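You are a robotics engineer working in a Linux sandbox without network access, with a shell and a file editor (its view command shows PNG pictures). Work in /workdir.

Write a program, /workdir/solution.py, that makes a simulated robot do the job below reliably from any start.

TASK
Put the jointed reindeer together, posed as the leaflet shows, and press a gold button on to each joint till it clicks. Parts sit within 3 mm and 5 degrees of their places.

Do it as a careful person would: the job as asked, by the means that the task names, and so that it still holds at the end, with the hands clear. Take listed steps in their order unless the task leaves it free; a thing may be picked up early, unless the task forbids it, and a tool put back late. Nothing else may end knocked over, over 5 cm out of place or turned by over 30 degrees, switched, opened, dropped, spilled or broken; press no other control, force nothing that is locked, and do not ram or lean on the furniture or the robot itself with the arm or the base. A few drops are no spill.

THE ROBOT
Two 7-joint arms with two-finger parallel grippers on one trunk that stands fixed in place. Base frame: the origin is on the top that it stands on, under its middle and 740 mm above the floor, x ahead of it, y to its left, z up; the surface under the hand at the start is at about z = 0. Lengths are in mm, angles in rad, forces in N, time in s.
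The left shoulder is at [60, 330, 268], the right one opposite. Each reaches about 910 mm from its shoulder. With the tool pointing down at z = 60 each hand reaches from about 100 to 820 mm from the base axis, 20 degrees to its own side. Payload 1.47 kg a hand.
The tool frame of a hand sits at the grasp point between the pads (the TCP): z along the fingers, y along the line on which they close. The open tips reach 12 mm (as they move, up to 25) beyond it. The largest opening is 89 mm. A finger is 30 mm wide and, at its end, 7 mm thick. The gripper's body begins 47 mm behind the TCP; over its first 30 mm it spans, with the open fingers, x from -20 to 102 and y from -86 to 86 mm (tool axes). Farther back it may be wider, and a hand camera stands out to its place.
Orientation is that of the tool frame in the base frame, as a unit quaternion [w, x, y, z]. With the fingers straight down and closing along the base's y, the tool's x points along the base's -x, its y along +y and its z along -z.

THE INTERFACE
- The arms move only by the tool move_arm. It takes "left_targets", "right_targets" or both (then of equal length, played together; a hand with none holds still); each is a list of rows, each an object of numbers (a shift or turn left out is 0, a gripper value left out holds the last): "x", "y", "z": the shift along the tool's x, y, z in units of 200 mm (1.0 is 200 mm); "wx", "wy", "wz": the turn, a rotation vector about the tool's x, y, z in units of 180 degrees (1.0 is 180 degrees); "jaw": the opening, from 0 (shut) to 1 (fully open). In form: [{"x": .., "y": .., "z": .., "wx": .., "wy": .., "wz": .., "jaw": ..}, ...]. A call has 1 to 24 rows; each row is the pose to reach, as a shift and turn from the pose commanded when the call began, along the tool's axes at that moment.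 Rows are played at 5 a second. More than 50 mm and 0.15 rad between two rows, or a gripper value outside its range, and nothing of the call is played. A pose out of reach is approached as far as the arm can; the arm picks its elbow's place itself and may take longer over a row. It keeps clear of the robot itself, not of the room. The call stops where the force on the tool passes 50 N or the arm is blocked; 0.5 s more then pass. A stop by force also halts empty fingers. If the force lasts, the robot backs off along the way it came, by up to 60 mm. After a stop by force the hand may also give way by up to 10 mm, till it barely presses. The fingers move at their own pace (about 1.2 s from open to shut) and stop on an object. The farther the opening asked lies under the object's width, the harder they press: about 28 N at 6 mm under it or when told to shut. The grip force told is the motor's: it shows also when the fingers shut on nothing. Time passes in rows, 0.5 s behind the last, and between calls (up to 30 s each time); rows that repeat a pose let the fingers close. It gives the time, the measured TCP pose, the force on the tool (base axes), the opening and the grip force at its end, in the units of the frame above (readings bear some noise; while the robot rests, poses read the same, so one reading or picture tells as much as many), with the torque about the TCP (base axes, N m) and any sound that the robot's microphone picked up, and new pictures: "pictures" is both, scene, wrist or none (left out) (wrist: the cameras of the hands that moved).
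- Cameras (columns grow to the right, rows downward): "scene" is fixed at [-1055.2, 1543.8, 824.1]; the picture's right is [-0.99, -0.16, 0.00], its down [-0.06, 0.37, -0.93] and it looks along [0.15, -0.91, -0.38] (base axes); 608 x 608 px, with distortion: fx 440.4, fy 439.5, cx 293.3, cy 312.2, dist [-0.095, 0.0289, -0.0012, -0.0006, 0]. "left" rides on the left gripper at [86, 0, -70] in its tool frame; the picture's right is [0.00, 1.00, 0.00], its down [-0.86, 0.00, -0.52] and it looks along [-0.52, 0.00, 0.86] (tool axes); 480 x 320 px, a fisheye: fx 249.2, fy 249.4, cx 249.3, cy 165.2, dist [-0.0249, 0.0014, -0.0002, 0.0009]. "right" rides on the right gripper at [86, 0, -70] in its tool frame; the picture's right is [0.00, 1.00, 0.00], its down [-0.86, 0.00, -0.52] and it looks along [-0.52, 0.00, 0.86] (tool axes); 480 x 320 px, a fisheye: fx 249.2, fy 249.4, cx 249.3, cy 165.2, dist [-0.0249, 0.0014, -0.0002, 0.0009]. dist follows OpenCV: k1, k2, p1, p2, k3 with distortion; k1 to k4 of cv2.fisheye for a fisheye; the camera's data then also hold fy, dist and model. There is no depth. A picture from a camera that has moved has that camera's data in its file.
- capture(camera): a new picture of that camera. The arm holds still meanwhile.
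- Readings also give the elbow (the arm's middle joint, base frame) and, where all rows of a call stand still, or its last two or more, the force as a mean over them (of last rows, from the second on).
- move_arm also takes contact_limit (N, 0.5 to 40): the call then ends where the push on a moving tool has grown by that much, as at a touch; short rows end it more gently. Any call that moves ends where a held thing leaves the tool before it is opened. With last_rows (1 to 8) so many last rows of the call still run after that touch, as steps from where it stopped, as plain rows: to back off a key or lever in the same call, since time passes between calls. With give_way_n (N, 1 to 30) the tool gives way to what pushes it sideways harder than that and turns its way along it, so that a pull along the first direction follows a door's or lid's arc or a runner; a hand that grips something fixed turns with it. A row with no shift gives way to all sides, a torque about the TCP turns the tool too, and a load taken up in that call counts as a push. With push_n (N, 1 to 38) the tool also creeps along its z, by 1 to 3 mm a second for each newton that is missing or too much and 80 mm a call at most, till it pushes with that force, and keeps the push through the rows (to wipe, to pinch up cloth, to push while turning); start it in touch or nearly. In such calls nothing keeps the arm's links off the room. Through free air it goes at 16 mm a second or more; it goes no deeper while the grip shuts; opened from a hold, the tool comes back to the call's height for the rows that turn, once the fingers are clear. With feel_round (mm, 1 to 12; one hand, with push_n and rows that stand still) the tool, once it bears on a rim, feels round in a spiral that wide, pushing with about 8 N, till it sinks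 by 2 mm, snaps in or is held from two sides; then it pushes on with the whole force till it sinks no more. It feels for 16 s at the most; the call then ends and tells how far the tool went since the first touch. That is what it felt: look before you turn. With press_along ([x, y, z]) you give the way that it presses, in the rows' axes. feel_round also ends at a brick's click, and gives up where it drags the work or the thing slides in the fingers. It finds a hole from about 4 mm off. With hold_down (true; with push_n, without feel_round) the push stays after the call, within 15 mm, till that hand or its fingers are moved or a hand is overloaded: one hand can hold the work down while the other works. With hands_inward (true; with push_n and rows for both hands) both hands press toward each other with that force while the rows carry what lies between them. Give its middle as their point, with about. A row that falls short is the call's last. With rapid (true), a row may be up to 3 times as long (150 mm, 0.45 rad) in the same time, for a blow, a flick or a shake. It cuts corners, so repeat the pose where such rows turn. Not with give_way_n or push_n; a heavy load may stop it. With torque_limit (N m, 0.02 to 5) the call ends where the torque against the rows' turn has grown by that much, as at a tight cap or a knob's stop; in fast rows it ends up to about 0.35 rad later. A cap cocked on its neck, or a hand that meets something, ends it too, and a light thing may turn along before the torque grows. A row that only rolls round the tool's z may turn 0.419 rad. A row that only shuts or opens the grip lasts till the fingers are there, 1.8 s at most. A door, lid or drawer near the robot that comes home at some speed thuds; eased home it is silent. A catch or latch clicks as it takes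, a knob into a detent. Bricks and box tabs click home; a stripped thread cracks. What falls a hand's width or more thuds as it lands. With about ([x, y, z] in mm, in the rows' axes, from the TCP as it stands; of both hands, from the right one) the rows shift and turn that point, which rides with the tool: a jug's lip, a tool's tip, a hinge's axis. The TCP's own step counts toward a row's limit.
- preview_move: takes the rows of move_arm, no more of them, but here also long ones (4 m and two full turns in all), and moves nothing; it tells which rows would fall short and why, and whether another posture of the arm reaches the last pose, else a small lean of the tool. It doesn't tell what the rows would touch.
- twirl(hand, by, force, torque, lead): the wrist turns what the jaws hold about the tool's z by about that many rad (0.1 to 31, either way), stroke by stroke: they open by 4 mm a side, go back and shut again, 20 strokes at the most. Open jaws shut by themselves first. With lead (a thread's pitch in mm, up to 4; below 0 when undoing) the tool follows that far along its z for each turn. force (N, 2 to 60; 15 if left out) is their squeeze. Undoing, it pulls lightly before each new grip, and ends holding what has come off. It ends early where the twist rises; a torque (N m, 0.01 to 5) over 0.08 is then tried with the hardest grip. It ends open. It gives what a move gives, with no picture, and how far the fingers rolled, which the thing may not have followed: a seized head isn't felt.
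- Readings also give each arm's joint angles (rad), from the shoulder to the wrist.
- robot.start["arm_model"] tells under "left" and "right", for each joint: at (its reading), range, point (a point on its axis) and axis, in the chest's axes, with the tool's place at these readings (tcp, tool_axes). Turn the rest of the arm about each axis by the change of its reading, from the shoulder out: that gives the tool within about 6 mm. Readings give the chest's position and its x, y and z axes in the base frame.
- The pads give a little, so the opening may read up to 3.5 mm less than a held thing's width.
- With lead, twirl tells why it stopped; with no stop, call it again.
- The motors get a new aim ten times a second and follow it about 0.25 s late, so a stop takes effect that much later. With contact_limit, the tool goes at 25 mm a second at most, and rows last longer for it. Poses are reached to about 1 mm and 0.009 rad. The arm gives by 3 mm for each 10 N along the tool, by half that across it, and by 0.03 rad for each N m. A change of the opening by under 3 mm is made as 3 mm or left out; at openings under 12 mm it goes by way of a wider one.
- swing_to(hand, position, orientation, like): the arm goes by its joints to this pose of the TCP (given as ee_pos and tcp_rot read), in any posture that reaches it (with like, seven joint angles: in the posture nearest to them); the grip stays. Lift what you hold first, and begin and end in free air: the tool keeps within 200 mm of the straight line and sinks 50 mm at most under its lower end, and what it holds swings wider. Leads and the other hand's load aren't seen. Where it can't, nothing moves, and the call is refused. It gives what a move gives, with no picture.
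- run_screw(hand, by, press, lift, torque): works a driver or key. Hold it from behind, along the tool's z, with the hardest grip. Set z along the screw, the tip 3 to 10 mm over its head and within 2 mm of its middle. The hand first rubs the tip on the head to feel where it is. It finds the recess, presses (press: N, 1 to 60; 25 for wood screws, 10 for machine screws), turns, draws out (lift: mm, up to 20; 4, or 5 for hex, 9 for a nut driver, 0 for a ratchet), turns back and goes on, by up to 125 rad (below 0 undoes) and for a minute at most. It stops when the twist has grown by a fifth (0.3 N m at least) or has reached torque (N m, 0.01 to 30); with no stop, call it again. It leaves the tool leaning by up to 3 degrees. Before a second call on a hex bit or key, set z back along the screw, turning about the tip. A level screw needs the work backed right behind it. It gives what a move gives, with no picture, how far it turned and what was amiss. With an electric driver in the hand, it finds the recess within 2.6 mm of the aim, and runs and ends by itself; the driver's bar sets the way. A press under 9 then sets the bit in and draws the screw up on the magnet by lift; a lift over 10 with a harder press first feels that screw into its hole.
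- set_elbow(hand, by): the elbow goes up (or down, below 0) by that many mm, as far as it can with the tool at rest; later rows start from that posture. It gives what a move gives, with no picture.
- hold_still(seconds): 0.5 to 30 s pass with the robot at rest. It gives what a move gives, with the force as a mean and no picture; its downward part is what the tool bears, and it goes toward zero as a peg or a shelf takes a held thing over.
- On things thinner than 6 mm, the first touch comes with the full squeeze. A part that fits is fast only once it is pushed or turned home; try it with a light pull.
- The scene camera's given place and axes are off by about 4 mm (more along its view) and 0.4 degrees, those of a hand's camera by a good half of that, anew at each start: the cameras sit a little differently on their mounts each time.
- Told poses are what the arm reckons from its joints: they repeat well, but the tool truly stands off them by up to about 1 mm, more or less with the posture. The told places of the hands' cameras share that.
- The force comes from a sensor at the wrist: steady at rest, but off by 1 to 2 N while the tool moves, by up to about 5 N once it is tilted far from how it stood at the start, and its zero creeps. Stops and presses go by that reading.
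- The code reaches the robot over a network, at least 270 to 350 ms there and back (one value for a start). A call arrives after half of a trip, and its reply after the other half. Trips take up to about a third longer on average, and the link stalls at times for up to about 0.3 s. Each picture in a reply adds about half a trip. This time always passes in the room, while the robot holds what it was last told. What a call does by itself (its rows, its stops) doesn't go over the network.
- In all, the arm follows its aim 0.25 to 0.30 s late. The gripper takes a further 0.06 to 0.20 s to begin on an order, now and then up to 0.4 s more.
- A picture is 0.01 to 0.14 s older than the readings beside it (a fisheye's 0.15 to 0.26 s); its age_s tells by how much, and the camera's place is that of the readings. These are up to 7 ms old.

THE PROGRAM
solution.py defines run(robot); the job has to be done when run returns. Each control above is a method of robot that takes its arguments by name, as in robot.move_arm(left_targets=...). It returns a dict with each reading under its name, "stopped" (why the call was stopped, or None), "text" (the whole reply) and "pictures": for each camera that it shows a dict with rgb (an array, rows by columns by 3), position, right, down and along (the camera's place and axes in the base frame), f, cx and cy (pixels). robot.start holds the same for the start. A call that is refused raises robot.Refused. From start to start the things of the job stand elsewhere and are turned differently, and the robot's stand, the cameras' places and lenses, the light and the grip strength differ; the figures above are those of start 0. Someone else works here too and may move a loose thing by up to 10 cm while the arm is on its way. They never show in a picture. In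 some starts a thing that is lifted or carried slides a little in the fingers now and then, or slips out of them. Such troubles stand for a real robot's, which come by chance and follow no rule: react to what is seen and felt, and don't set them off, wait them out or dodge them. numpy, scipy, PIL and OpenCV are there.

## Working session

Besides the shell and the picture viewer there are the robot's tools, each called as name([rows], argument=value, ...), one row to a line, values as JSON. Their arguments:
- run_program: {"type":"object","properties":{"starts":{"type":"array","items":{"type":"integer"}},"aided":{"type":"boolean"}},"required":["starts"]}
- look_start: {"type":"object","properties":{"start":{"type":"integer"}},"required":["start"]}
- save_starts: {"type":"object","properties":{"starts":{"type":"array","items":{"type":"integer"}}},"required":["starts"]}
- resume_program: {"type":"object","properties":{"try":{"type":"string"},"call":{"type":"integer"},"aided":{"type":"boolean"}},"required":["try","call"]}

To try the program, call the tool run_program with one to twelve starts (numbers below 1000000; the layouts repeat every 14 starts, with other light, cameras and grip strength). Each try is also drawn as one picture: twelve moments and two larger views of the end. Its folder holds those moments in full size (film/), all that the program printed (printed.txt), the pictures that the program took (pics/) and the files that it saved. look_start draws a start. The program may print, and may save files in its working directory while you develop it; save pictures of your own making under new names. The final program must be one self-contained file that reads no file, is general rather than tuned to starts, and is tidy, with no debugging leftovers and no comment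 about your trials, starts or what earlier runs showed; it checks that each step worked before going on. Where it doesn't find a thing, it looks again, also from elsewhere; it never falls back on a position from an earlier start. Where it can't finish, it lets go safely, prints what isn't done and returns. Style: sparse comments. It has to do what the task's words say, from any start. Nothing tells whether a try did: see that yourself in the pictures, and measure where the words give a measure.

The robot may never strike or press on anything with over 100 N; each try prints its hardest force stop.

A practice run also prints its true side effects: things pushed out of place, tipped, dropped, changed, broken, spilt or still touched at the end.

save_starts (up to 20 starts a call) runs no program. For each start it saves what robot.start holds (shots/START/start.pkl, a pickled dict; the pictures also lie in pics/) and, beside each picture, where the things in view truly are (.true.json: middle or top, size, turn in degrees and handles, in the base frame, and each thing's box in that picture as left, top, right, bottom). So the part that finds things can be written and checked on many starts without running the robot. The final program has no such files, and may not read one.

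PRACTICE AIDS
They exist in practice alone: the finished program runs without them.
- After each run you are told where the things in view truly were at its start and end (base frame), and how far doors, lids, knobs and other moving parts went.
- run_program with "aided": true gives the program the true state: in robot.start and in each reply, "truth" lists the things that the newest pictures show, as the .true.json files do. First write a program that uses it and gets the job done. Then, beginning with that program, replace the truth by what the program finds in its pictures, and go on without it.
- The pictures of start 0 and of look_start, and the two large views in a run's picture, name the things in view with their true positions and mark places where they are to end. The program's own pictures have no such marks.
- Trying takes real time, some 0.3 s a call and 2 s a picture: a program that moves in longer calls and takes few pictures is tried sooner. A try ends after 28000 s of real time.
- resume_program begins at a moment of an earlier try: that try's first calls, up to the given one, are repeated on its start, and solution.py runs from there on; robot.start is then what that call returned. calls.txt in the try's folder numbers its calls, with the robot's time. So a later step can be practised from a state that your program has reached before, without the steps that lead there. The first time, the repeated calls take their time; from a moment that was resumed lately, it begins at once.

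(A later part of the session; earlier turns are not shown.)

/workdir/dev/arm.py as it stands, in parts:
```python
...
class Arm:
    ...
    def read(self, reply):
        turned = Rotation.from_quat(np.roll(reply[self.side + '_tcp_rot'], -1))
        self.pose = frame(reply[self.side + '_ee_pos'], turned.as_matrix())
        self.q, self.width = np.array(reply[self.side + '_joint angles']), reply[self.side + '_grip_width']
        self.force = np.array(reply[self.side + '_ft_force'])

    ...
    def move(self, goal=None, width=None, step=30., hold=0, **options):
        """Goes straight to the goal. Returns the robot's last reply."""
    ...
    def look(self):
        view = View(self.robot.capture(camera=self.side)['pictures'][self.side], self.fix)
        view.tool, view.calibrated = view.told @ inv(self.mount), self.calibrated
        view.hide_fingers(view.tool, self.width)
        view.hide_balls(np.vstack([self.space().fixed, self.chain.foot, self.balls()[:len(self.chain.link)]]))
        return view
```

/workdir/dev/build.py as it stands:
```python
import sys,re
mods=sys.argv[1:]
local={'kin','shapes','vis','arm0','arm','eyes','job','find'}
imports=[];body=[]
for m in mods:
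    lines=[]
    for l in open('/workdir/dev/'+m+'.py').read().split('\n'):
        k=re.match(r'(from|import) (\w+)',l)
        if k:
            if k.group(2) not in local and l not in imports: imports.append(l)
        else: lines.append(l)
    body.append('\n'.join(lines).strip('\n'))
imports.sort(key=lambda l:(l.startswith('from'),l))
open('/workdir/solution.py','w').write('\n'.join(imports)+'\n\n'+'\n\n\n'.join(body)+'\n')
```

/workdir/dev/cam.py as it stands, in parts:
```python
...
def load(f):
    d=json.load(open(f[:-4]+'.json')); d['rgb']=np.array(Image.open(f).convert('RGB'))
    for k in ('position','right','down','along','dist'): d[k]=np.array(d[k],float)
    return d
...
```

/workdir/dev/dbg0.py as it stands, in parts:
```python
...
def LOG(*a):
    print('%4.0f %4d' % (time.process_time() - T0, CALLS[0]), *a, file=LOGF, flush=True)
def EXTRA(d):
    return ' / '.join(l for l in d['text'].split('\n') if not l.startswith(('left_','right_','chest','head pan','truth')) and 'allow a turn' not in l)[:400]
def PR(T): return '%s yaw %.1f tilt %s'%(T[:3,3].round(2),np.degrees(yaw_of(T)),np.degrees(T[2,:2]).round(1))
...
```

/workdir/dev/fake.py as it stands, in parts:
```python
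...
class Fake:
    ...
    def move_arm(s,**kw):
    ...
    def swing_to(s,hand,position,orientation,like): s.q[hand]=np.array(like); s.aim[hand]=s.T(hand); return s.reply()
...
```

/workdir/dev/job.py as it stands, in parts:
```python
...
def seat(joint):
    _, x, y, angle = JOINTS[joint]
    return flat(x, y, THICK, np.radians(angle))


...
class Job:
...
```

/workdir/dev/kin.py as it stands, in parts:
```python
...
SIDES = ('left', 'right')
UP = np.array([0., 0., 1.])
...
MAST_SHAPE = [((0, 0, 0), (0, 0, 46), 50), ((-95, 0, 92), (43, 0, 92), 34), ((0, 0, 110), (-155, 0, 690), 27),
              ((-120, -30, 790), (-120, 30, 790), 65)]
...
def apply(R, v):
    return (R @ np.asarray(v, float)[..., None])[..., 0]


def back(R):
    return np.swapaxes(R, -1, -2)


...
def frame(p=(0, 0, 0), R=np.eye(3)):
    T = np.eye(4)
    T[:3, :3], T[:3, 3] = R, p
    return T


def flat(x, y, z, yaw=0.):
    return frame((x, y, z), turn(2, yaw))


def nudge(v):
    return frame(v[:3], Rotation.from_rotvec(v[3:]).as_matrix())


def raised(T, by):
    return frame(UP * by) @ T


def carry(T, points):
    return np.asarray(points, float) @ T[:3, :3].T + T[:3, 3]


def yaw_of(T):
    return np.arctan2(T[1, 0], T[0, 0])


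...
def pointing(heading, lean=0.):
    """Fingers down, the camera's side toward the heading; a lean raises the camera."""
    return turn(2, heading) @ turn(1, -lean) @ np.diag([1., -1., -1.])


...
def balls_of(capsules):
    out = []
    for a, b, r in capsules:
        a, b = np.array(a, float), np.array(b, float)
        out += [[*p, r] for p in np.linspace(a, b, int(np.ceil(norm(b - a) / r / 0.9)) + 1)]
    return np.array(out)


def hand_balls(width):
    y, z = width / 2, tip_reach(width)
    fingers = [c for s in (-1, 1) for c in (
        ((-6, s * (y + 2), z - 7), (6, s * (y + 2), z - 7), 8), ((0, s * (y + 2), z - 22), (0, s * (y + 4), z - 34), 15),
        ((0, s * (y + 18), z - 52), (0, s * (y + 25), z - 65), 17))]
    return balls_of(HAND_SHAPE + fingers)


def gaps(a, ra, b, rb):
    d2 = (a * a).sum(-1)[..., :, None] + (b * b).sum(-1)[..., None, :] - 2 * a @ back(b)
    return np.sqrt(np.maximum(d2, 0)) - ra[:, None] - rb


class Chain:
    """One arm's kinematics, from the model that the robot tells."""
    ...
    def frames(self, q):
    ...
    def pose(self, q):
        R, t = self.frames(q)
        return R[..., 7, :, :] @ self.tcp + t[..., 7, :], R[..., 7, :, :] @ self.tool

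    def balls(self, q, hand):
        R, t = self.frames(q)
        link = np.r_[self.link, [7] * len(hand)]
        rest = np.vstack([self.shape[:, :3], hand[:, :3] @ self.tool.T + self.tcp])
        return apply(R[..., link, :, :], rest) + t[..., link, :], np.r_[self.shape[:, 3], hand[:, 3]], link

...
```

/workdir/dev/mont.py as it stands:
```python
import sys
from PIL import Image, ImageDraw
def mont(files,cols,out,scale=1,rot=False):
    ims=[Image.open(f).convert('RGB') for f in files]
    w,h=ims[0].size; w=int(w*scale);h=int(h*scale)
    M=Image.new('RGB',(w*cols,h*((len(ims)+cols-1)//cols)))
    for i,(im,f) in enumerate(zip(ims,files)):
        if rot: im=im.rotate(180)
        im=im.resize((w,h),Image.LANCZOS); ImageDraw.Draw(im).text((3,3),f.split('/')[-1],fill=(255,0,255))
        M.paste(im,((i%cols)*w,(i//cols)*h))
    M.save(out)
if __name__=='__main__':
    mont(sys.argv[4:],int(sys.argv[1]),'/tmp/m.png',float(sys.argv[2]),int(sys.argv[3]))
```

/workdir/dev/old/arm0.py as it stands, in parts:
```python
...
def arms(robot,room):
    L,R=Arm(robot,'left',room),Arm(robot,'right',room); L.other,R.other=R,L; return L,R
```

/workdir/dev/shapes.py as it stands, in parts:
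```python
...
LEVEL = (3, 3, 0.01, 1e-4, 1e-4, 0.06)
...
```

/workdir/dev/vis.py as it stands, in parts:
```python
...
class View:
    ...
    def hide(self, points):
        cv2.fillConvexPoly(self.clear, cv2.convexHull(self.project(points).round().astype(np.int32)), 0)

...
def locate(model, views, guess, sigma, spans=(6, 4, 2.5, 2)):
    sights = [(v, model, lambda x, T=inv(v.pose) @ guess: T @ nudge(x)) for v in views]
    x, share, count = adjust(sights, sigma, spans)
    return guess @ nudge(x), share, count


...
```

```bash
cd /workdir/runs; ls 013_start3/pics | head -50 | tr '\n' ' '; cat ../dev/dbg.py; python3 ../dev/mont.py 2 2 0 013_start3/pics/07[14]_right.png 013_start3/pics/079_right.png 013_start3/pics/043_right.png;  grep -v "  seen" 013_start3/log.txt | grep -A22 -m1 "TROUBLE" | cut -c1-210
```

```text
000_left.json 000_left.png 000_right.json 000_right.png 000_scene.json 000_scene.png 008_left.json 008_left.png 013_right.json 013_right.png 017_left.json 017_left.png 022_right.json 022_right.png 027_right.json 027_right.png 038_right.json 038_right.png 044_right.json 044_right.png 050_right.json 050_right.png 055_right.json 055_right.png 069_right.json 069_right.png 077_right.json 077_right.png 083_right.json 083_right.png 090_right.json 090_right.png 093_right.json 093_right.png 099_right.json 099_right.png 105_right.json 105_right.png 110_right.json 110_right.png 116_right.json 116_right.png 121_right.json 121_right.png 127_right.json 127_right.png 132_right.json 132_right.png from vis import *
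from cam import load
from PIL import Image
np.set_printoptions(suppress=True,precision=2,linewidth=200)
def overlay(v,items,k=2,crop=None):
    im=cv2.resize(v.rgb*(0.6+0.4*v.clear[...,None]),None,fx=k,fy=k,interpolation=cv2.INTER_CUBIC).clip(0,255).astype(np.uint8)
    for m,T in items:
        s=np.linalg.inv(v.pose)@T; pts,uv,ac,w=v.match(m,s,2); pu=v.pixels(carry(s,pts)); e=((pu-uv)*ac).sum(1)
        for u,ee,ww in zip(pu,e,w): cv2.circle(im,tuple(int(round(x)) for x in (u+.5)*k-.5),1,(0,255,255) if abs(ee)<1 and ww>.2 else (255,0,255),-1)
    return im
def grid(ims,cols,out='/tmp/m.png'):
    ims=list(ims)+[ims[0]*0]*(-len(ims)%cols)
    Image.fromarray(np.vstack([np.hstack(ims[i:i+cols]) for i in range(0,len(ims),cols)])).save(out)
  38  113 ## TROUBLE the hind leg does not go on to its peg
  38  114 right move [ 247.6 -317.    43.9] err [-0.5 -0.1 -0.2] f [0.  0.  0.6] w 22.0 clr 78 time: 197.8
  38  115 right move [ 247.6 -317.    63.9] err [ 0.2 -0.4  0.3] f [ 0.  -0.3  0.6] w 22.0 clr 79 time: 199.2
  39  115 plans [(7.9, 2), (7.9, 0), (8.0, 2), (8.1, 11)]
  40  116 right swing [ 254. -249.   84.] [ 1.83 -0.68 -1.27  2.68  2.43 -0.8  -1.05] dq 0.01 clr 92 time: 201.9
  40  117 right swing [ 328. -150.  105.] [ 1.94 -0.71 -1.12  2.73  1.95 -0.58 -1.26] dq 0.01 clr 34 time: 203.4
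  40  118 right swing [327. -58. 147.] [ 2.01 -0.73 -1.02  2.76  1.63 -0.43 -1.4 ] dq 0.06 clr 65 time: 204.8
  40  118 REFUSED right 36.0 [ 1.96 -0.68 -0.99  2.76  1.66 -0.37 -1.42] [ 1.79 -0.49 -0.91  2.76  0.55  0.08 -1.29] 22.0
  40  118 REFUSED right 36.0 [ 1.96 -0.68 -0.99  2.76  1.66 -0.37 -1.42] [ 1.74 -0.42 -0.87  2.72  0.69  0.15 -0.88] 22.0
  40  118 REFUSED right 36.0 [ 1.96 -0.68 -0.99  2.76  1.66 -0.37 -1.42] [ 1.85 -0.49 -1.    2.76  0.51  0.13 -1.25] 22.0
  40  118 REFUSED right 36.0 [ 1.96 -0.68 -0.99  2.76  1.66 -0.37 -1.42] [ 1.65 -0.4  -0.79  2.71  0.77  0.16 -0.69] 22.0
  40  118 REFUSED right 52.0 [ 1.96 -0.68 -0.99  2.76  1.66 -0.37 -1.42] [ 1.76 -0.46 -0.9   2.76  0.57  0.11 -1.29] 22.0
  40  118 REFUSED right 52.0 [ 1.96 -0.68 -0.99  2.76  1.66 -0.37 -1.42] [ 1.74 -0.42 -0.87  2.72  0.69  0.15 -0.88] 22.0
  40  118 REFUSED right 52.0 [ 1.96 -0.68 -0.99  2.76  1.66 -0.37 -1.42] [ 1.85 -0.49 -1.    2.76  0.51  0.13 -1.25] 22.0
  40  118 REFUSED right 52.0 [ 1.96 -0.68 -0.99  2.76  1.66 -0.37 -1.42] [ 1.65 -0.4  -0.79  2.71  0.77  0.16 -0.69] 22.0
  40  118 REFUSED right 22.0 [ 1.96 -0.68 -0.99  2.76  1.66 -0.37 -1.42] [ 1.76 -0.46 -0.9   2.76  0.57  0.11 -1.29] 22.0
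  40  118 REFUSED right 22.0 [ 1.96 -0.68 -0.99  2.76  1.66 -0.37 -1.42] [ 1.74 -0.42 -0.87  2.72  0.69  0.15 -0.88] 22.0
  40  118 REFUSED right 22.0 [ 1.96 -0.68 -0.99  2.76  1.66 -0.37 -1.42] [ 1.85 -0.49 -1.    2.76  0.51  0.13 -1.25] 22.0
  40  118 REFUSED right 22.0 [ 1.96 -0.68 -0.99  2.76  1.66 -0.37 -1.42] [ 1.65 -0.4  -0.79  2.71  0.77  0.16 -0.69] 22.0
  40  118 REFUSED right 36.0 [ 1.96 -0.68 -0.99  2.76  1.66 -0.37 -1.42] [ 1.76 -0.46 -0.9   2.76  0.57  0.11 -1.29] 22.0
  40  118 REFUSED right 36.0 [ 1.96 -0.68 -0.99  2.76  1.66 -0.37 -1.42] [ 1.74 -0.42 -0.87  2.72  0.69  0.15 -0.88] 22.0
  40  118 REFUSED right 36.0 [ 1.96 -0.68 -0.99  2.76  1.66 -0.37 -1.42] [ 1.85 -0.49 -1.    2.76  0.51  0.13 -1.25] 22.0
  40  118 REFUSED right 36.0 [ 1.96 -0.68 -0.99  2.76  1.66 -0.37 -1.42] [ 1.65 -0.4  -0.79  2.71  0.77  0.16 -0.69] 22.0Traceback (most recent call last):
  File "/workdir/runs/../dev/mont.py", line 13, in <module>
    mont(sys.argv[4:],int(sys.argv[1]),'/tmp/m.png',float(sys.argv[2]),int(sys.argv[3]))
    ~~~~^^^^^^^^^^^^^^^^^^^^^^^^^^^^^^^^^^^^^^^^^^^^^^^^^^^^^^^^^^^^^^^^^^^^^^^^^^^^^^^^
  File "/workdir/runs/../dev/mont.py", line 4, in mont
    ims=[Image.open(f).convert('RGB') for f in files]
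         ~~~~~~~~~~^^^
    fp = builtins.open(filename, "rb")
FileNotFoundError: [Errno 2] No such file or directory: '013_start3/pics/07[14]_right.png'
```

View /tmp/m.png

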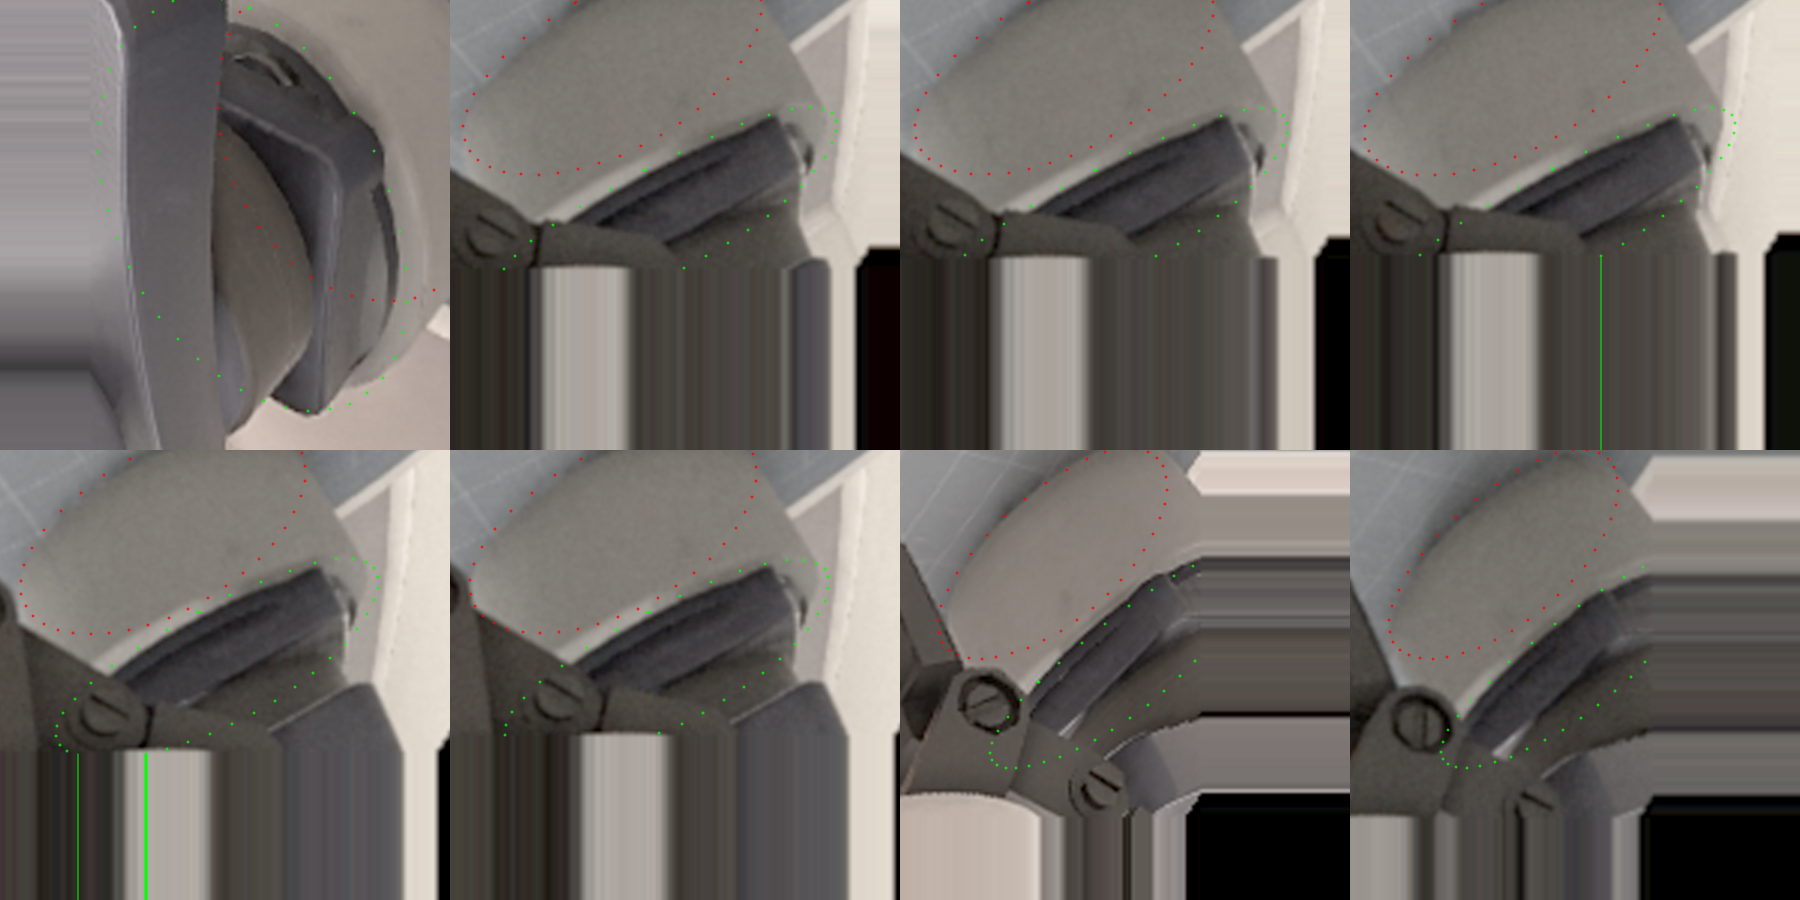

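```bash
cd /workdir/runs; python3 ../dev/mont.py 2 2 0 013_start3/pics/{090,093,099,055}_right.png; sed -n 70,80p 013_start3/calls.txt | cut -c1-250; grep -m3 -n -i "refus" 013_start3/calls.txt | cut -c1-400; grep -m1 "stopped in row" 013_start3/log.txt; grep "## cal" 013_start3/log.txt
```

```text
70 147.3 s move_arm
71 147.7 s capture
72 150.0 s swing_to
73 151.2 s move_arm
74 151.5 s capture
75 153.0 s move_arm
76 154.1 s move_arm
77 155.6 s move_arm
78 156.8 s move_arm
79 157.1 s capture
80 158.6 s move_arm
  38   77 right move [ 245.6 -316.6   30. ] err [-0.5 -0.2  8.3] f [-0.3 -0.2  0.1] w 22.0 clr 63 time: 155.6 / stopped in row 3 (right hand): the force on the tool changed by as much as was asked; the commanded pose now lies on the row's line, as far along as the tool got
  27   39 ## cal right [-0.14 -0.04 -1.16] [-2.41 -2.09  5.45] 0.9966386554621849 [-2.6, 1.6, -0.5]
```

View /tmp/m.png

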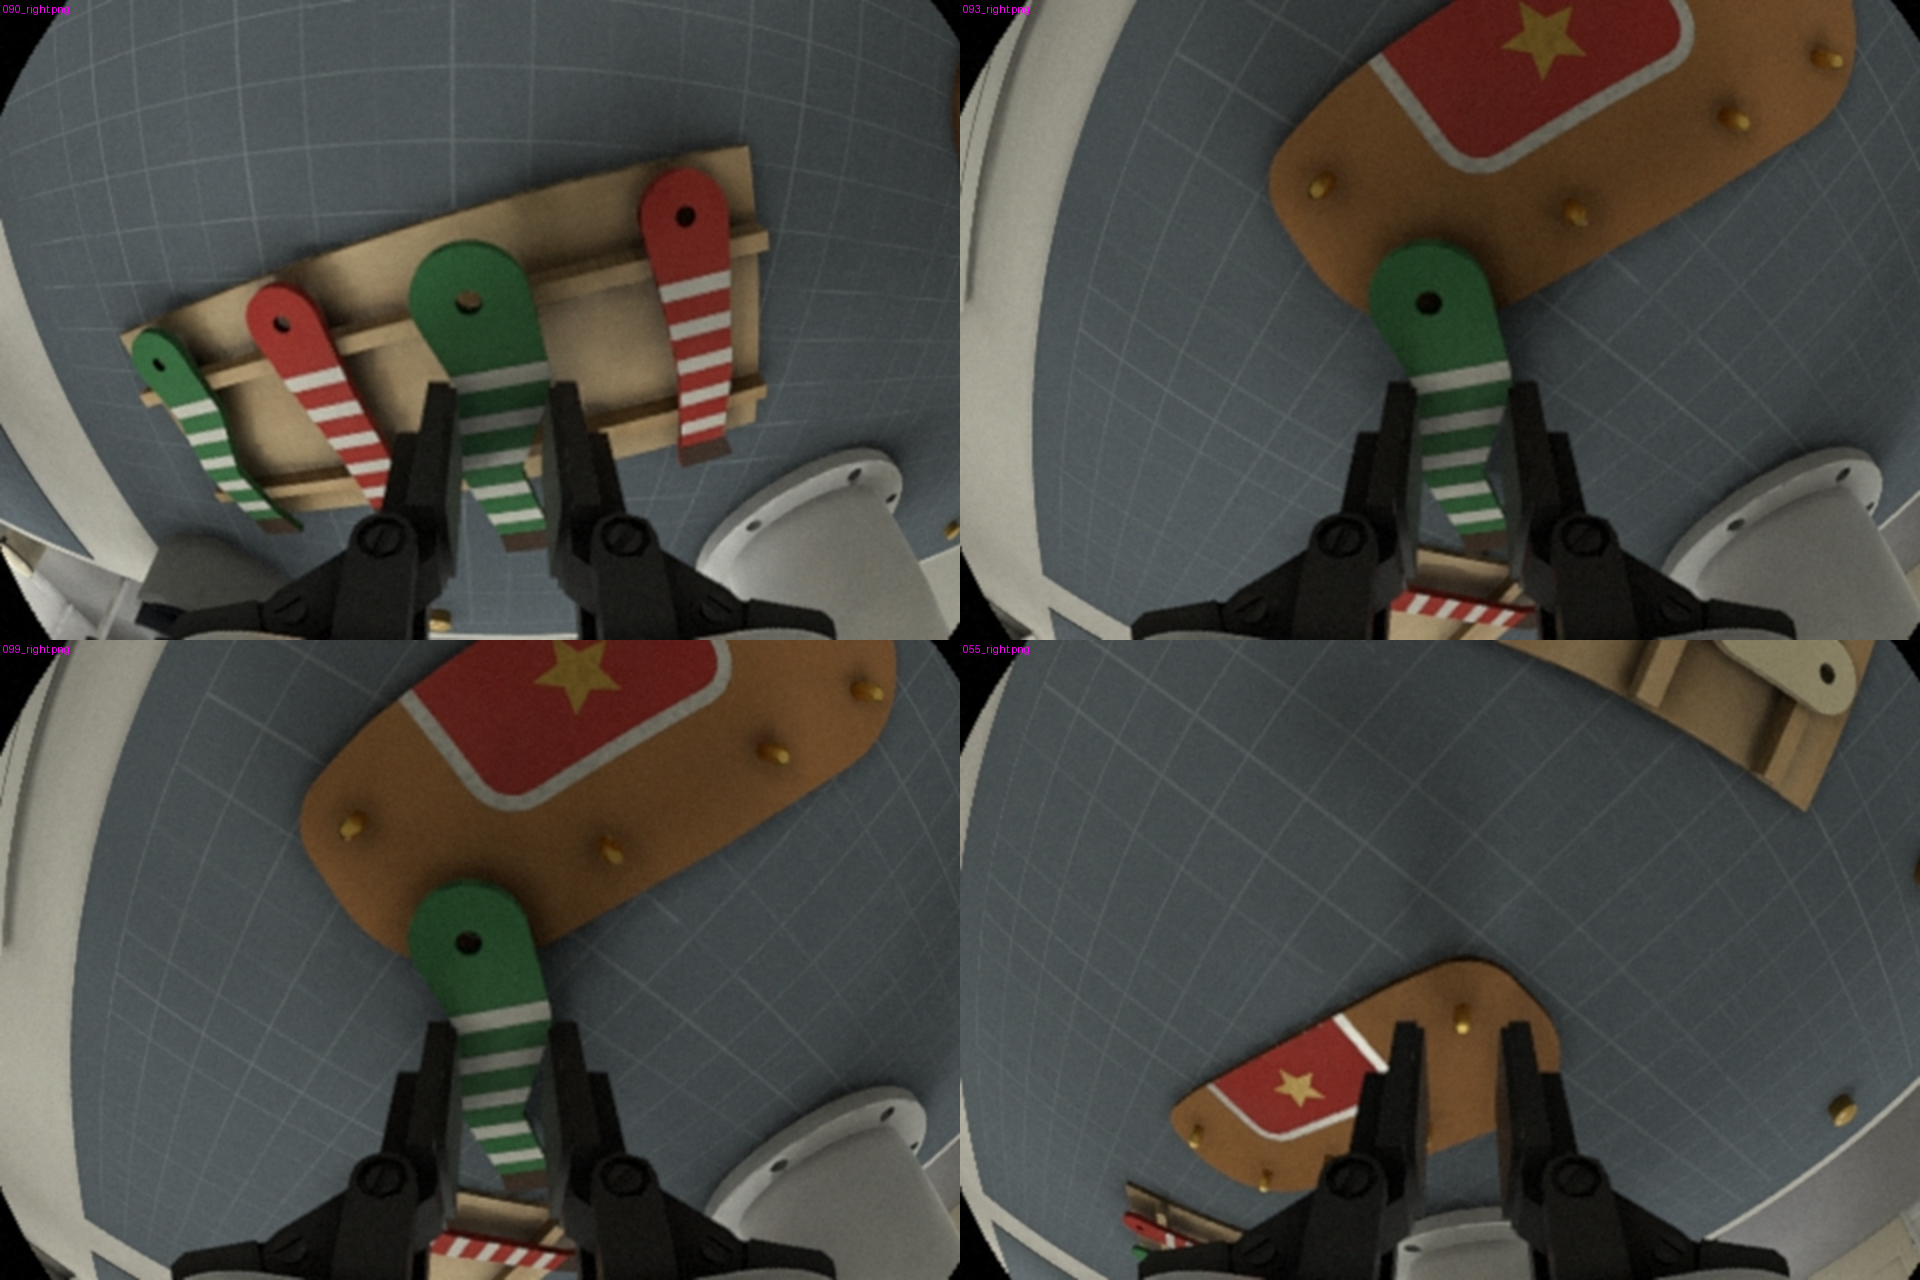

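```bash
cd /workdir/dev; cat > ref.py <<'EOF'
import sys,re,glob,pickle
from kin import *
np.set_printoptions(suppress=True,precision=2,linewidth=200,legacy='1.25')
st=pickle.load(open('/workdir/shots/10/start.pkl','rb')); C={s:Chain(st,s) for s in SIDES}
def sv(c,q):
    F,t=c.frames(q); at=F[:,7]@c.tcp+t[:,7]
    axes=np.stack([F[:,k,:,c.about[k]]*c.sign[k] for k in range(7)],1); arms=at[:,None]-apply(F[:,:7],c.points)-t[:,:7]
    return np.linalg.svd(back(np.concatenate([np.cross(axes,arms)/1000,axes],2)),compute_uv=False)[:,-1]
def parts(c,q,w=30):
    b,r,l=c.balls(q,hand_balls(w)); M=balls_of(MAST_SHAPE)
    return [gaps(b[:,l>1],r[l>1],M[:,:3],M[:,3]).min().round(),gaps(b[:,l>2],r[l>2],c.foot[:,:3],c.foot[:,3]).min().round(),gaps(b[:,l>4],r[l>4],b[:,l<3],r[l<3]).min().round()]
rows=[];seen=set()
for f in sorted(sum([glob.glob('/workdir/runs/%s*/log.txt'%a) for a in sys.argv[1:]],[])):
    for l in open(f):
        v=[np.array(x.split(),float) for x in re.findall(r'\[([-\d. e]+)\]',l)]
        side='left' if 'left' in l[:30] else 'right'; c=C[side]
        if 'REFUSED' in l and len(v)>1: q=v[1]; k='REF'
        elif ' swing ' in l and len(v)>1 and len(v[1])==7: q=v[1]; k='ok '
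        else: continue
        if tuple(q.round(1)) in seen: continue
        seen.add(tuple(q.round(1))); p,R=c.pose(q)
        rows.append((k,side,q,p.round(),R[:,2],sv(c,q[None])[0].round(3),parts(c,q[None])))
for r in rows:
    if r[0]=='REF': print(*r)
ok=[r for r in rows if r[0]!='REF']; print(len(ok))
for key in (lambda r:r[5],lambda r:r[6][0],lambda r:abs(r[2][5])):
    print()
    for r in sorted(ok,key=key)[:7]: print(*r)
EOF
python3 ref.py 013
```

```text
REF right [ 1.61 -0.51 -0.55  2.79  0.54  0.    1.36] [282.  54. 236.] [ 0.15  0.72 -0.68] 0.071 [201.0, 121.0, 91.0]
REF right [ 1.54 -0.51 -0.45  2.78  0.62 -0.03  1.28] [288.  56. 253.] [ 0.2   0.74 -0.65] 0.068 [206.0, 121.0, 92.0]
REF right [ 1.73 -0.55 -0.67  2.78  0.48 -0.01  1.38] [276.  64. 244.] [ 0.11  0.75 -0.65] 0.076 [203.0, 121.0, 92.0]
REF right [ 2.12 -0.38 -0.76  2.86  1.17 -0.04 -1.34] [165.  33. 112.] [-0.08  0.57 -0.82] 0.025 [54.0, 92.0, 66.0]
REF left [ 1.54  0.32  0.06  2.16 -0.03  0.67  0.58] [  46. -157.   60.] [-0.    0.01 -1.  ] 0.19 [60.0, 123.0, 163.0]
REF left [ 1.58  0.32  0.02  2.16 -0.01  0.67  0.31] [  46. -157.   60.] [ 0.    0.01 -1.  ] 0.191 [58.0, 123.0, 163.0]
REF left [ 1.28  0.34  0.34  2.16 -0.17  0.67  0.68] [  38. -158.   59.] [-0.01  0.   -1.  ] 0.178 [62.0, 123.0, 163.0]
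REF left [ 1.32  0.33  0.3   2.16 -0.15  0.67  0.41] [  38. -159.   62.] [-0. -0. -1.] 0.181 [62.0, 123.0, 163.0]
REF left [ 1.04  0.38  0.58  2.15 -0.32  0.7   0.79] [  42. -158.   61.] [-0.    0.01 -1.  ] 0.157 [72.0, 123.0, 164.0]
REF left [ 1.55  0.32  0.06  2.16 -0.03  0.67  0.58] [  42. -157.   60.] [ 0.    0.01 -1.  ] 0.19 [57.0, 123.0, 163.0]
REF left [ 1.82  0.33 -0.22  2.16  0.11  0.67  0.48] [  45. -157.   58.] [ 0.    0.01 -1.  ] 0.186 [43.0, 123.0, 163.0]
REF left [ 1.    0.39  0.62  2.15 -0.35  0.7   0.55] [  43. -159.   61.] [ 0.  0. -1.] 0.154 [73.0, 123.0, 164.0]
REF left [ 1.24  0.34  0.38  2.15 -0.2   0.68  0.44] [  40. -161.   64.] [ 0. -0. -1.] 0.175 [66.0, 123.0, 164.0]
REF left [ 0.97  0.4   0.65  2.15 -0.37  0.71  0.83] [  43. -157.   59.] [ 0.    0.01 -1.  ] 0.152 [74.0, 123.0, 164.0]
REF left [ 1.5   0.32  0.11  2.16 -0.06  0.67  0.34] [  42. -158.   60.] [ 0.    0.01 -1.  ] 0.189 [60.0, 123.0, 163.0]
REF left [ 0.93  0.41  0.69  2.14 -0.4   0.72  0.58] [  46. -160.   63.] [ 0.  0. -1.] 0.149 [78.0, 123.0, 165.0]
REF left [ 0.9   0.42  0.73  2.14 -0.42  0.72  0.86] [  40. -161.   64.] [-0. -0. -1.] 0.145 [77.0, 122.0, 165.0]
REF left [ 1.12  0.36  0.5   2.15 -0.27  0.69  0.75] [  41. -160.   63.] [ 0. -0. -1.] 0.165 [69.0, 123.0, 164.0]
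REF left [ 1.16  0.35  0.46  2.15 -0.25  0.68  0.48] [  41. -163.   65.] [ 0.   -0.01 -1.  ] 0.168 [68.0, 123.0, 164.0]
REF left [ 0.68  0.55  0.98  2.12 -0.65  0.8   1.01] [  38. -161.   63.] [-0.   -0.01 -1.  ] 0.138 [86.0, 121.0, 162.0]
REF left [ 0.87  0.44  0.76  2.14 -0.45  0.73  0.62] [  41. -158.   60.] [-0.    0.01 -1.  ] 0.144 [78.0, 122.0, 165.0]
REF left [ 1.37  0.33  0.24  2.16 -0.12  0.67  0.65] [  42. -158.   59.] [-0.    0.01 -1.  ] 0.185 [63.0, 123.0, 163.0]
REF left [ 1.08  0.37  0.54  2.15 -0.3   0.69  0.51] [  42. -160.   62.] [ 0. -0. -1.] 0.161 [70.0, 123.0, 164.0]
REF left [ 0.7   0.53  0.95  2.12 -0.62  0.79  0.74] [  42. -162.   64.] [ 0. -0. -1.] 0.138 [87.0, 121.0, 163.0]
REF left [ 0.53  0.73  1.17  2.1  -0.87  0.93  0.89] [  39. -157.   59.] [-0.    0.01 -1.  ] 0.15 [92.0, 117.0, 159.0]
REF right [ 1.79 -0.49 -0.91  2.76  0.55  0.08 -1.29] [315.  25. 183.] [ 0.07  0.67 -0.73] 0.067 [207.0, 121.0, 95.0]
REF right [ 1.74 -0.42 -0.87  2.72  0.69  0.15 -0.88] [322.  20. 174.] [ 0.06  0.65 -0.76] 0.061 [221.0, 122.0, 100.0]
REF right [ 1.85 -0.49 -1.    2.76  0.51  0.13 -1.25] [306.  20. 164.] [ 0.01  0.65 -0.76] 0.069 [194.0, 121.0, 95.0]
REF right [ 1.65 -0.4  -0.79  2.71  0.77  0.16 -0.69] [333.  14. 179.] [ 0.09  0.65 -0.75] 0.059 [239.0, 123.0, 101.0]
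REF right [ 1.87 -0.36 -0.93  2.68  0.72  0.13 -1.1 ] [313.  41. 168.] [ 0.05  0.63 -0.77] 0.054 [206.0, 123.0, 105.0]
REF right [ 1.79 -0.38 -0.86  2.7   0.67  0.1  -1.32] [321.  36. 178.] [ 0.09  0.64 -0.76] 0.056 [209.0, 123.0, 102.0]
REF right [ 1.79 -0.34 -0.86  2.66  0.78  0.15 -0.9 ] [323.  39. 176.] [ 0.07  0.64 -0.77] 0.054 [224.0, 123.0, 107.0]
REF right [ 1.79 -0.34 -0.88  2.65  0.83  0.16 -0.69] [331.  36. 176.] [ 0.07  0.65 -0.76] 0.054 [239.0, 123.0, 108.0]
REF right [ 1.02 -0.83 -0.53  2.65  0.84  0.54 -0.99] [385. -78. 374.] [ 0.22  0.89 -0.41] 0.135 [223.0, 115.0, 108.0]
130

ok  right [ 1.19 -0.42 -0.4   2.82  1.78 -0.04 -1.19] [ 356. -107.  142.] [ 0.38  0.53 -0.76] 0.023 [232.0, 105.0, 81.0]
ok  right [ 2.21 -0.41 -0.85  2.85  1.2  -0.04 -1.35] [157.  37. 112.] [-0.12  0.58 -0.81] 0.026 [50.0, 94.0, 68.0]
ok  right [ 0.05  0.19  1.03  2.36  1.95 -0.02 -1.54] [339.  75. 118.] [ 0.2   0.6  -0.77] 0.029 [182.0, 124.0, 124.0]
ok  right [ 0.83 -0.37  0.09  2.75  2.01 -0.05  0.9 ] [355. -83. 166.] [ 0.47  0.49 -0.74] 0.03 [200.0, 123.0, 96.0]
ok  right [ 1.14 -0.31 -0.17  2.4   1.45 -0.03 -1.75] [419.  48. 341.] [ 0.49  0.72 -0.5 ] 0.032 [229.0, 124.0, 138.0]
ok  right [ 0.91 -0.2  -1.19  2.68  2.79 -0.57  1.6 ] [ 243. -413.   62.] [-0.01 -0.   -1.  ] 0.04 [217.0, 97.0, 95.0]
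ok  right [ 2.01 -0.73 -1.02  2.76  1.63 -0.43 -1.4 ] [327. -58. 147.] [ 0.26  0.59 -0.76] 0.045 [222.0, 117.0, 88.0]

ok  left [ 0.89  0.39  0.67  2.09 -0.07  1.04 -0.37] [ 47. -99.  75.] [-0.18  0.29 -0.94] 0.156 [32.0, 123.0, 169.0]
ok  right [ 2.32 -0.37 -0.74  2.86  2.   -0.35 -1.65] [146. -54.  77.] [ 0.07  0.38 -0.92] 0.051 [36.0, 95.0, 70.0]
ok  right [ 2.09 -0.45 -0.96  2.85  0.38  0.27 -1.01] [146.  28. 111.] [-0.28  0.44 -0.85] 0.065 [42.0, 122.0, 83.0]
ok  right [ 1.89 -0.2  -0.79  2.7  -0.27  0.57 -1.47] [206. -17.  77.] [ 0.02  0.03 -1.  ] 0.094 [46.0, 124.0, 102.0]
ok  right [ 2.21 -0.41 -0.85  2.85  1.2  -0.04 -1.35] [157.  37. 112.] [-0.12  0.58 -0.81] 0.026 [50.0, 94.0, 68.0]
ok  left [ 1.3  -0.26 -0.11  2.87 -0.06  0.53 -2.57] [166.  58.  62.] [ 0. -0. -1.] 0.145 [51.0, 124.0, 80.0]
ok  right [ 2.37 -0.33 -0.76  2.85  2.28 -0.43 -1.86] [ 132. -101.   63.] [ 0.09  0.24 -0.97] 0.084 [55.0, 98.0, 74.0]

ok  right [ 0.05  0.19  1.03  2.36  1.95 -0.02 -1.54] [339.  75. 118.] [ 0.2   0.6  -0.77] 0.029 [182.0, 124.0, 124.0]
ok  right [ 1.14 -0.31 -0.17  2.4   1.45 -0.03 -1.75] [419.  48. 341.] [ 0.49  0.72 -0.5 ] 0.032 [229.0, 124.0, 138.0]
ok  right [ 1.19 -0.42 -0.4   2.82  1.78 -0.04 -1.19] [ 356. -107.  142.] [ 0.38  0.53 -0.76] 0.023 [232.0, 105.0, 81.0]
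ok  right [ 2.21 -0.41 -0.85  2.85  1.2  -0.04 -1.35] [157.  37. 112.] [-0.12  0.58 -0.81] 0.026 [50.0, 94.0, 68.0]
ok  right [ 0.83 -0.37  0.09  2.75  2.01 -0.05  0.9 ] [355. -83. 166.] [ 0.47  0.49 -0.74] 0.03 [200.0, 123.0, 96.0]
ok  left [ 0.85  0.46  0.43  2.13  0.05  0.07 -0.43] [ 231. -257.   97.] [ 0.01 -0.52 -0.85] 0.131 [172.0, 122.0, 166.0]
ok  right [ 1.45  0.6  -0.23  1.86  0.02  0.16  0.23] [289. 306.  97.] [ 0.26  0.45 -0.85] 0.162 [141.0, 120.0, 189.0]
```

```bash
cd /workdir/dev; cat > e8.py <<'EOF'
def run(robot):
    st=pickle.load(open('/workdir/shots/3/start.pkl','rb')); C=Chain(st,'right')
    q0=np.array(robot.start['right_joint angles'])
    def go(q,like=True):
        p,R=C.pose(q); k={'like':q.tolist()} if like else {}
        try: d=robot.swing_to(hand='right',position=p.tolist(),orientation=np.roll(Rotation.from_matrix(R).as_quat(),1).tolist(),**k)
        except robot.Refused as e:
            LOG('REF',q,p.round(),e); return False
        LOG('ok ',q,p.round(),np.array(d['right_joint angles']),EXTRA(d)); return True
    g=np.array([1.79,-0.49,-0.91,2.76,0.55,0.08,-1.29])
    for s in (1,.9,.75,.6,.45,.3):
        if go(q0+(g-q0)*s): go(q0)
    LOG('steps')
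    for s in (.25,.5,.75,1,1.25,1,.5,0): go(q0+(g-q0)*s)
    LOG('only q5')
    for d in (.4,.6,.8,1.1,-.4,-.8):
        if go(q0-np.eye(7)[4]*d): go(q0)
    go(g,False)
EOF
python3 build.py kin dbg0 e8
```

```text
(no output)
```

resume_program(try="013_start3", call=118, aided=true)

```text
start 3: the program ran to its end; ended at 242 s after 28 calls; force stops 0; side effects: rd hind1 is still touched; picture: runs/014_start3/film.png
truly, at the start (base frame, mm): reindeer body middle [192.0, -386.0, 7.0], turned -108.0 degrees; reindeer hind leg middle [140.0, -57.0, 14.0], turned -73.0 degrees; reindeer hind leg middle [173.0, -166.0, 14.0], turned -73.0 degrees; reindeer foreleg middle [156.0, -113.0, 14.0], turned -73.0 degrees; reindeer foreleg middle [190.0, -222.0, 14.0], turned -73.0 degrees; reindeer tail middle [209.0, -583.0, 14.0], turned -69.0 degrees; reindeer head middle [258.0, -668.0, 14.0], turned -69.0 degrees; snap button middle [96.0, -607.0, 5.0], turned -118.0 degrees; snap button middle [-3.0, -226.0, 5.0], turned -112.0 degrees; snap button middle [105.0, -661.0, 5.0], turned -124.0 degrees; snap button middle [-7.0, -132.0, 5.0], turned -104.0 degrees; snap button middle [9.0, -523.0, 5.0], turned -127.0 degrees; snap button middle [8.0, -88.0, 5.0], turned -98.0 degrees; ribbed rest middle [240.0, -631.0, 6.0], turned 21.0 degrees; leaflet middle [513.0, -429.0, 131.0], turned -93.0 degrees; ribbed rest middle [164.0, -139.0, 6.0], turned 17.0 degrees
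truly, at the end (base frame, mm): reindeer body middle [272.0, -400.0, 7.0], turned -108.0 degrees; reindeer hind leg middle [140.0, -57.0, 14.0], turned -73.0 degrees; reindeer hind leg middle [334.0, -42.0, 127.0], turned -44.0 degrees; reindeer foreleg middle [156.0, -113.0, 14.0], turned -73.0 degrees; reindeer foreleg middle [190.0, -222.0, 14.0], turned -73.0 degrees; ribbed rest middle [164.0, -139.0, 6.0], turned 17.0 degrees; gift tag bundle middle [237.0, 375.0, 11.0], turned -86.0 degrees; red mailer right lid wing middle [253.0, 494.0, 1.0], turned to 0.0 degrees (shut 90.0, open 0.0); red mailer right back ear middle [172.0, 483.0, 1.0], turned to 0.0 degrees (shut 90.0, open 0.0); red mailer right inner wall middle [95.0, 425.0, 1.0], turned to 0.0 degrees (shut 90.0, open 0.0); red mailer right wall top middle [95.0, 452.0, 1.0], turned to 0.0 degrees (shut 90.0, open 0.0); red mailer right outer wall middle [95.0, 479.0, 1.0], turned to -0.0 degrees (shut 90.0, open 0.0); leaflet middle [513.0, -429.0, 131.0], turned -93.0 degrees; red mailer tuck flap middle [325.0, 590.0, 1.0], turned to -0.0 degrees (shut 90.0, open 0.0); leaflet middle [516.0, 590.0, 131.0], turned -90.0 degrees; red mailer lid middle [251.0, 590.0, 1.0], turned to -0.0 degrees (shut 90.0, open 0.0)
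truly, parts that move: red mailer right lid wing turns from 90 (shut) to 0 (open) degrees: 0 at the start, 0 to 0 on the way, 0 at the end; red mailer right back ear turns from 90 (shut) to 0 (open) degrees: 0 at the start, 0 to 0 on the way, 0 at the end; red mailer right inner wall turns from 90 (shut) to 0 (open) degrees: 0 at the start, 0 to 0 on the way, 0 at the end; red mailer right wall top turns from 90 (shut) to 0 (open) degrees: 0 at the start, 0 to 0 on the way, 0 at the end; red mailer right outer wall turns from 90 (shut) to 0 (open) degrees: -0 at the start, -0 to -0 on the way, -0 at the end; red mailer tuck flap turns from 90 (shut) to 0 (open) degrees: -0 at the start, -0 to -0 on the way, -0 at the end; red mailer lid turns from 90 (shut) to 0 (open) degrees: -0 at the start, -0 to -0 on the way, -0 at the end
```

```bash
cd /workdir/runs; cat $(ls -d 01[4-9]* | tail -1)/log.txt | cut -c1-420
```

```text
   0    0 REF [ 1.79 -0.49 -0.91  2.76  0.55  0.08 -1.29] [315.  25. 183.] it found no way there; nothing moved
   0    0 REF [ 1.81 -0.51 -0.92  2.76  0.66  0.03 -1.3 ] [323.  23. 188.] it found no way there; nothing moved
   0    0 REF [ 1.83 -0.54 -0.93  2.76  0.83 -0.03 -1.32] [334.  17. 191.] it found no way there; nothing moved
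   0    0 REF [ 1.86 -0.57 -0.94  2.76  0.99 -0.1  -1.34] [342.   7. 190.] it found no way there; nothing moved
   0    0 ok  [ 1.89 -0.6  -0.95  2.76  1.16 -0.17 -1.36] [347.  -6. 184.] [ 1.88 -0.59 -0.95  2.77  1.09 -0.16 -1.3 ] time: 207.8
   0    0 ok  [ 1.96 -0.68 -0.99  2.76  1.66 -0.37 -1.42] [327. -57. 147.] [ 1.93 -0.65 -0.96  2.76  1.68 -0.34 -1.43] time: 209.5
   0    0 ok  [ 1.91 -0.62 -0.96  2.76  1.33 -0.24 -1.38] [346. -22. 174.] [ 1.9  -0.62 -0.96  2.77  1.3  -0.23 -1.35] time: 210.9
   0    0 ok  [ 1.96 -0.68 -0.99  2.76  1.66 -0.37 -1.42] [327. -57. 147.] [ 1.94 -0.64 -0.97  2.75  1.7  -0.34 -1.44] time: 212.4
   0    0 steps
   0    0 ok  [ 1.92 -0.63 -0.97  2.76  1.38 -0.26 -1.38] [345. -28. 170.] [ 1.89 -0.61 -0.94  2.76  1.36 -0.23 -1.36] time: 214.1
   0    0 ok  [ 1.88 -0.59 -0.95  2.76  1.1  -0.15 -1.35] [346.  -2. 186.] [ 1.89 -0.58 -0.95  2.74  1.21 -0.15 -1.45] time: 215.3
   0    0 ok  [ 1.83 -0.54 -0.93  2.76  0.83 -0.03 -1.32] [334.  17. 191.] [ 1.84 -0.55 -0.94  2.76  0.83 -0.04 -1.32] time: 216.7
   0    0 ok  [ 1.79 -0.49 -0.91  2.76  0.55  0.08 -1.29] [315.  25. 183.] [ 1.79 -0.49 -0.91  2.76  0.56  0.09 -1.3 ] time: 218.0
   0    0 ok  [ 1.75 -0.44 -0.89  2.76  0.27  0.19 -1.26] [296.  19. 163.] [ 1.75 -0.44 -0.89  2.76  0.26  0.19 -1.25] time: 219.3
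   0    0 ok  [ 1.79 -0.49 -0.91  2.76  0.55  0.08 -1.29] [315.  25. 183.] [ 1.79 -0.49 -0.91  2.76  0.57  0.08 -1.31] time: 220.7
   0    0 ok  [ 1.88 -0.59 -0.95  2.76  1.1  -0.15 -1.35] [346.  -2. 186.] [ 1.88 -0.58 -0.95  2.77  1.07 -0.15 -1.33] time: 222.3
   0    0 ok  [ 1.96 -0.68 -0.99  2.76  1.66 -0.37 -1.42] [327. -57. 147.] [ 1.93 -0.65 -0.96  2.75  1.71 -0.34 -1.45] time: 224.0
   0    0 only q5
   0    0 ok  [ 1.96 -0.68 -0.99  2.76  1.26 -0.37 -1.42] [363. -26. 189.] [ 1.9  -0.64 -0.95  2.78  1.17 -0.33 -1.31] time: 225.6
   0    0 ok  [ 1.96 -0.68 -0.99  2.76  1.66 -0.37 -1.42] [327. -57. 147.] [ 1.95 -0.65 -0.98  2.75  1.7  -0.35 -1.45] time: 227.2
   0    0 ok  [ 1.96 -0.68 -0.99  2.76  1.06 -0.37 -1.42] [373.  -8. 214.] [ 1.96 -0.68 -0.98  2.75  1.07 -0.37 -1.43] time: 229.0
   0    0 ok  [ 1.96 -0.68 -0.99  2.76  1.66 -0.37 -1.42] [327. -57. 147.] [ 1.93 -0.65 -0.96  2.76  1.67 -0.34 -1.41] time: 230.7
   0    0 ok  [ 1.96 -0.68 -0.99  2.76  0.86 -0.37 -1.42] [376.  11. 240.] [ 1.95 -0.67 -0.98  2.77  0.82 -0.36 -1.37] time: 232.7
   0    0 ok  [ 1.96 -0.68 -0.99  2.76  1.66 -0.37 -1.42] [327. -57. 147.] [ 1.94 -0.65 -0.97  2.75  1.7  -0.34 -1.45] time: 234.7
   0    0 REF [ 1.96 -0.68 -0.99  2.76  0.56 -0.37 -1.42] [369.  39. 278.] it found no way there; nothing moved
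   0    0 ok  [ 1.96 -0.68 -0.99  2.76  2.06 -0.37 -1.42] [273. -77. 119.] [ 1.97 -0.69 -0.99  2.77  2.02 -0.38 -1.37] time: 236.4
   0    0 ok  [ 1.96 -0.68 -0.99  2.76  1.66 -0.37 -1.42] [327. -57. 147.] [ 1.94 -0.64 -0.97  2.75  1.71 -0.34 -1.45] time: 237.8
   0    0 ok  [ 1.96 -0.68 -0.99  2.76  2.46 -0.37 -1.42] [211. -83. 110.] [ 1.98 -0.7  -0.99  2.77  2.4  -0.38 -1.35] time: 239.7
   0    0 ok  [ 1.96 -0.68 -0.99  2.76  1.66 -0.37 -1.42] [327. -57. 147.] [ 1.93 -0.65 -0.96  2.76  1.67 -0.34 -1.42] time: 241.5
   0    0 REF [ 1.79 -0.49 -0.91  2.76  0.55  0.08 -1.29] [315.  25. 183.] it found no way there; nothing moved
```

```bash
cd /workdir/dev; cat > e9.py <<'EOF'
def run(robot):
    st=pickle.load(open('/workdir/shots/3/start.pkl','rb')); now=robot.start
    class R: pass
    r=R(); r.start=st; r.Refused=robot.Refused; r.move_arm=robot.move_arm; r.swing_to=robot.swing_to; r.capture=robot.capture
    job=Job(r); arm=job.arms[1]
    for a in job.arms: a.read(now); a.aim=a.pose
    arm.fix=nudge(np.array([-0.14,-0.04,-1.16,-2.41e-3,-2.09e-3,5.45e-3])); job.body=flat(269.48,-401.08,4,np.radians(-108.3))
    m=arm.thing=job.models['hind leg']; arm.held=inv(arm.pose)@raised(job.body@seat(0),14)
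    arm.aim=frame((246,-316.2,43.7),pointing(yaw_of(arm.pose)))
    def see():
        v=arm.look(); g=v.tool@arm.held
        lv,_,_=locate(m,[v],g,LEVEL,(8,5,3,2)); P,s,_=locate(m,[v],lv,(3,3,1,.03,.03,.05),(4,3,2,2)); arm.held=inv(v.tool)@P
        v.hide(carry(P,np.vstack([m.points,m.points-UP*5])))
        B0,_,_=locate(job.trunk,[v],job.body,LEVEL,(8,5,3,2)); job.body=B0; B,s2,_=locate(job.trunk,[v],B0,(3,3,1,.004,.004,.05),(3,2,2))
        LOG('## see part',PR(P),'pegL',(B0@seat(0))[:3,3],'pegF',(B@seat(0))[:3,3],'hole-pegF',(P-B@seat(0))[:3,3])
        return B@seat(0)
    for mode in ('orbit','straight'):
      for rad,ang in [(0,0),(1,0),(1,90),(1,180),(1,270),(1.7,45),(1.7,135),(1.7,225),(1.7,315)][:9 if mode=='orbit' else 5]:
        H=see(); off=rad*np.array([np.cos(np.radians(ang)),np.sin(np.radians(ang)),0])
        goal=frame(H[:3,3]+off-(arm.aim@arm.held)[:3,3])@arm.aim
        arm.move(raised(goal,10.5),hold=1)
        if mode=='orbit':
            A=arm.aim; rows=[]
            for k in range(1,25):
                rr=0.9*min(1,(24-k)/4); d=A[:3,:3].T@[rr*np.cos(k*np.pi/2.5),rr*np.sin(k*np.pi/2.5),-k*0.23]
                rows.append(dict(zip('xyz',(d/200).tolist())))
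            rep=robot.move_arm(right_targets=rows,contact_limit=5.); arm.read(rep)
            arm.aim=raised(A,(arm.pose-A)[2,3]) if rep['stopped'] else raised(A,-24*.23)
            LOG('## orbit',(arm.pose-goal)[:3,3],arm.force,EXTRA(rep)[:50])
            if not rep['stopped']: arm.move(raised(goal,.5),step=1.5,contact_limit=5.)
        else: arm.move(raised(goal,.5),step=1.,contact_limit=7.)
        LOG('## RESULT',mode,off[:2],(arm.pose-goal)[:3,3],arm.force)
        see()
        arm.move(raised(arm.aim,13-(arm.pose-goal)[2,3]),step=3,hold=1)
EOF
python3 build.py kin shapes vis arm dbg0 job e9
```

```text
(no output)
```

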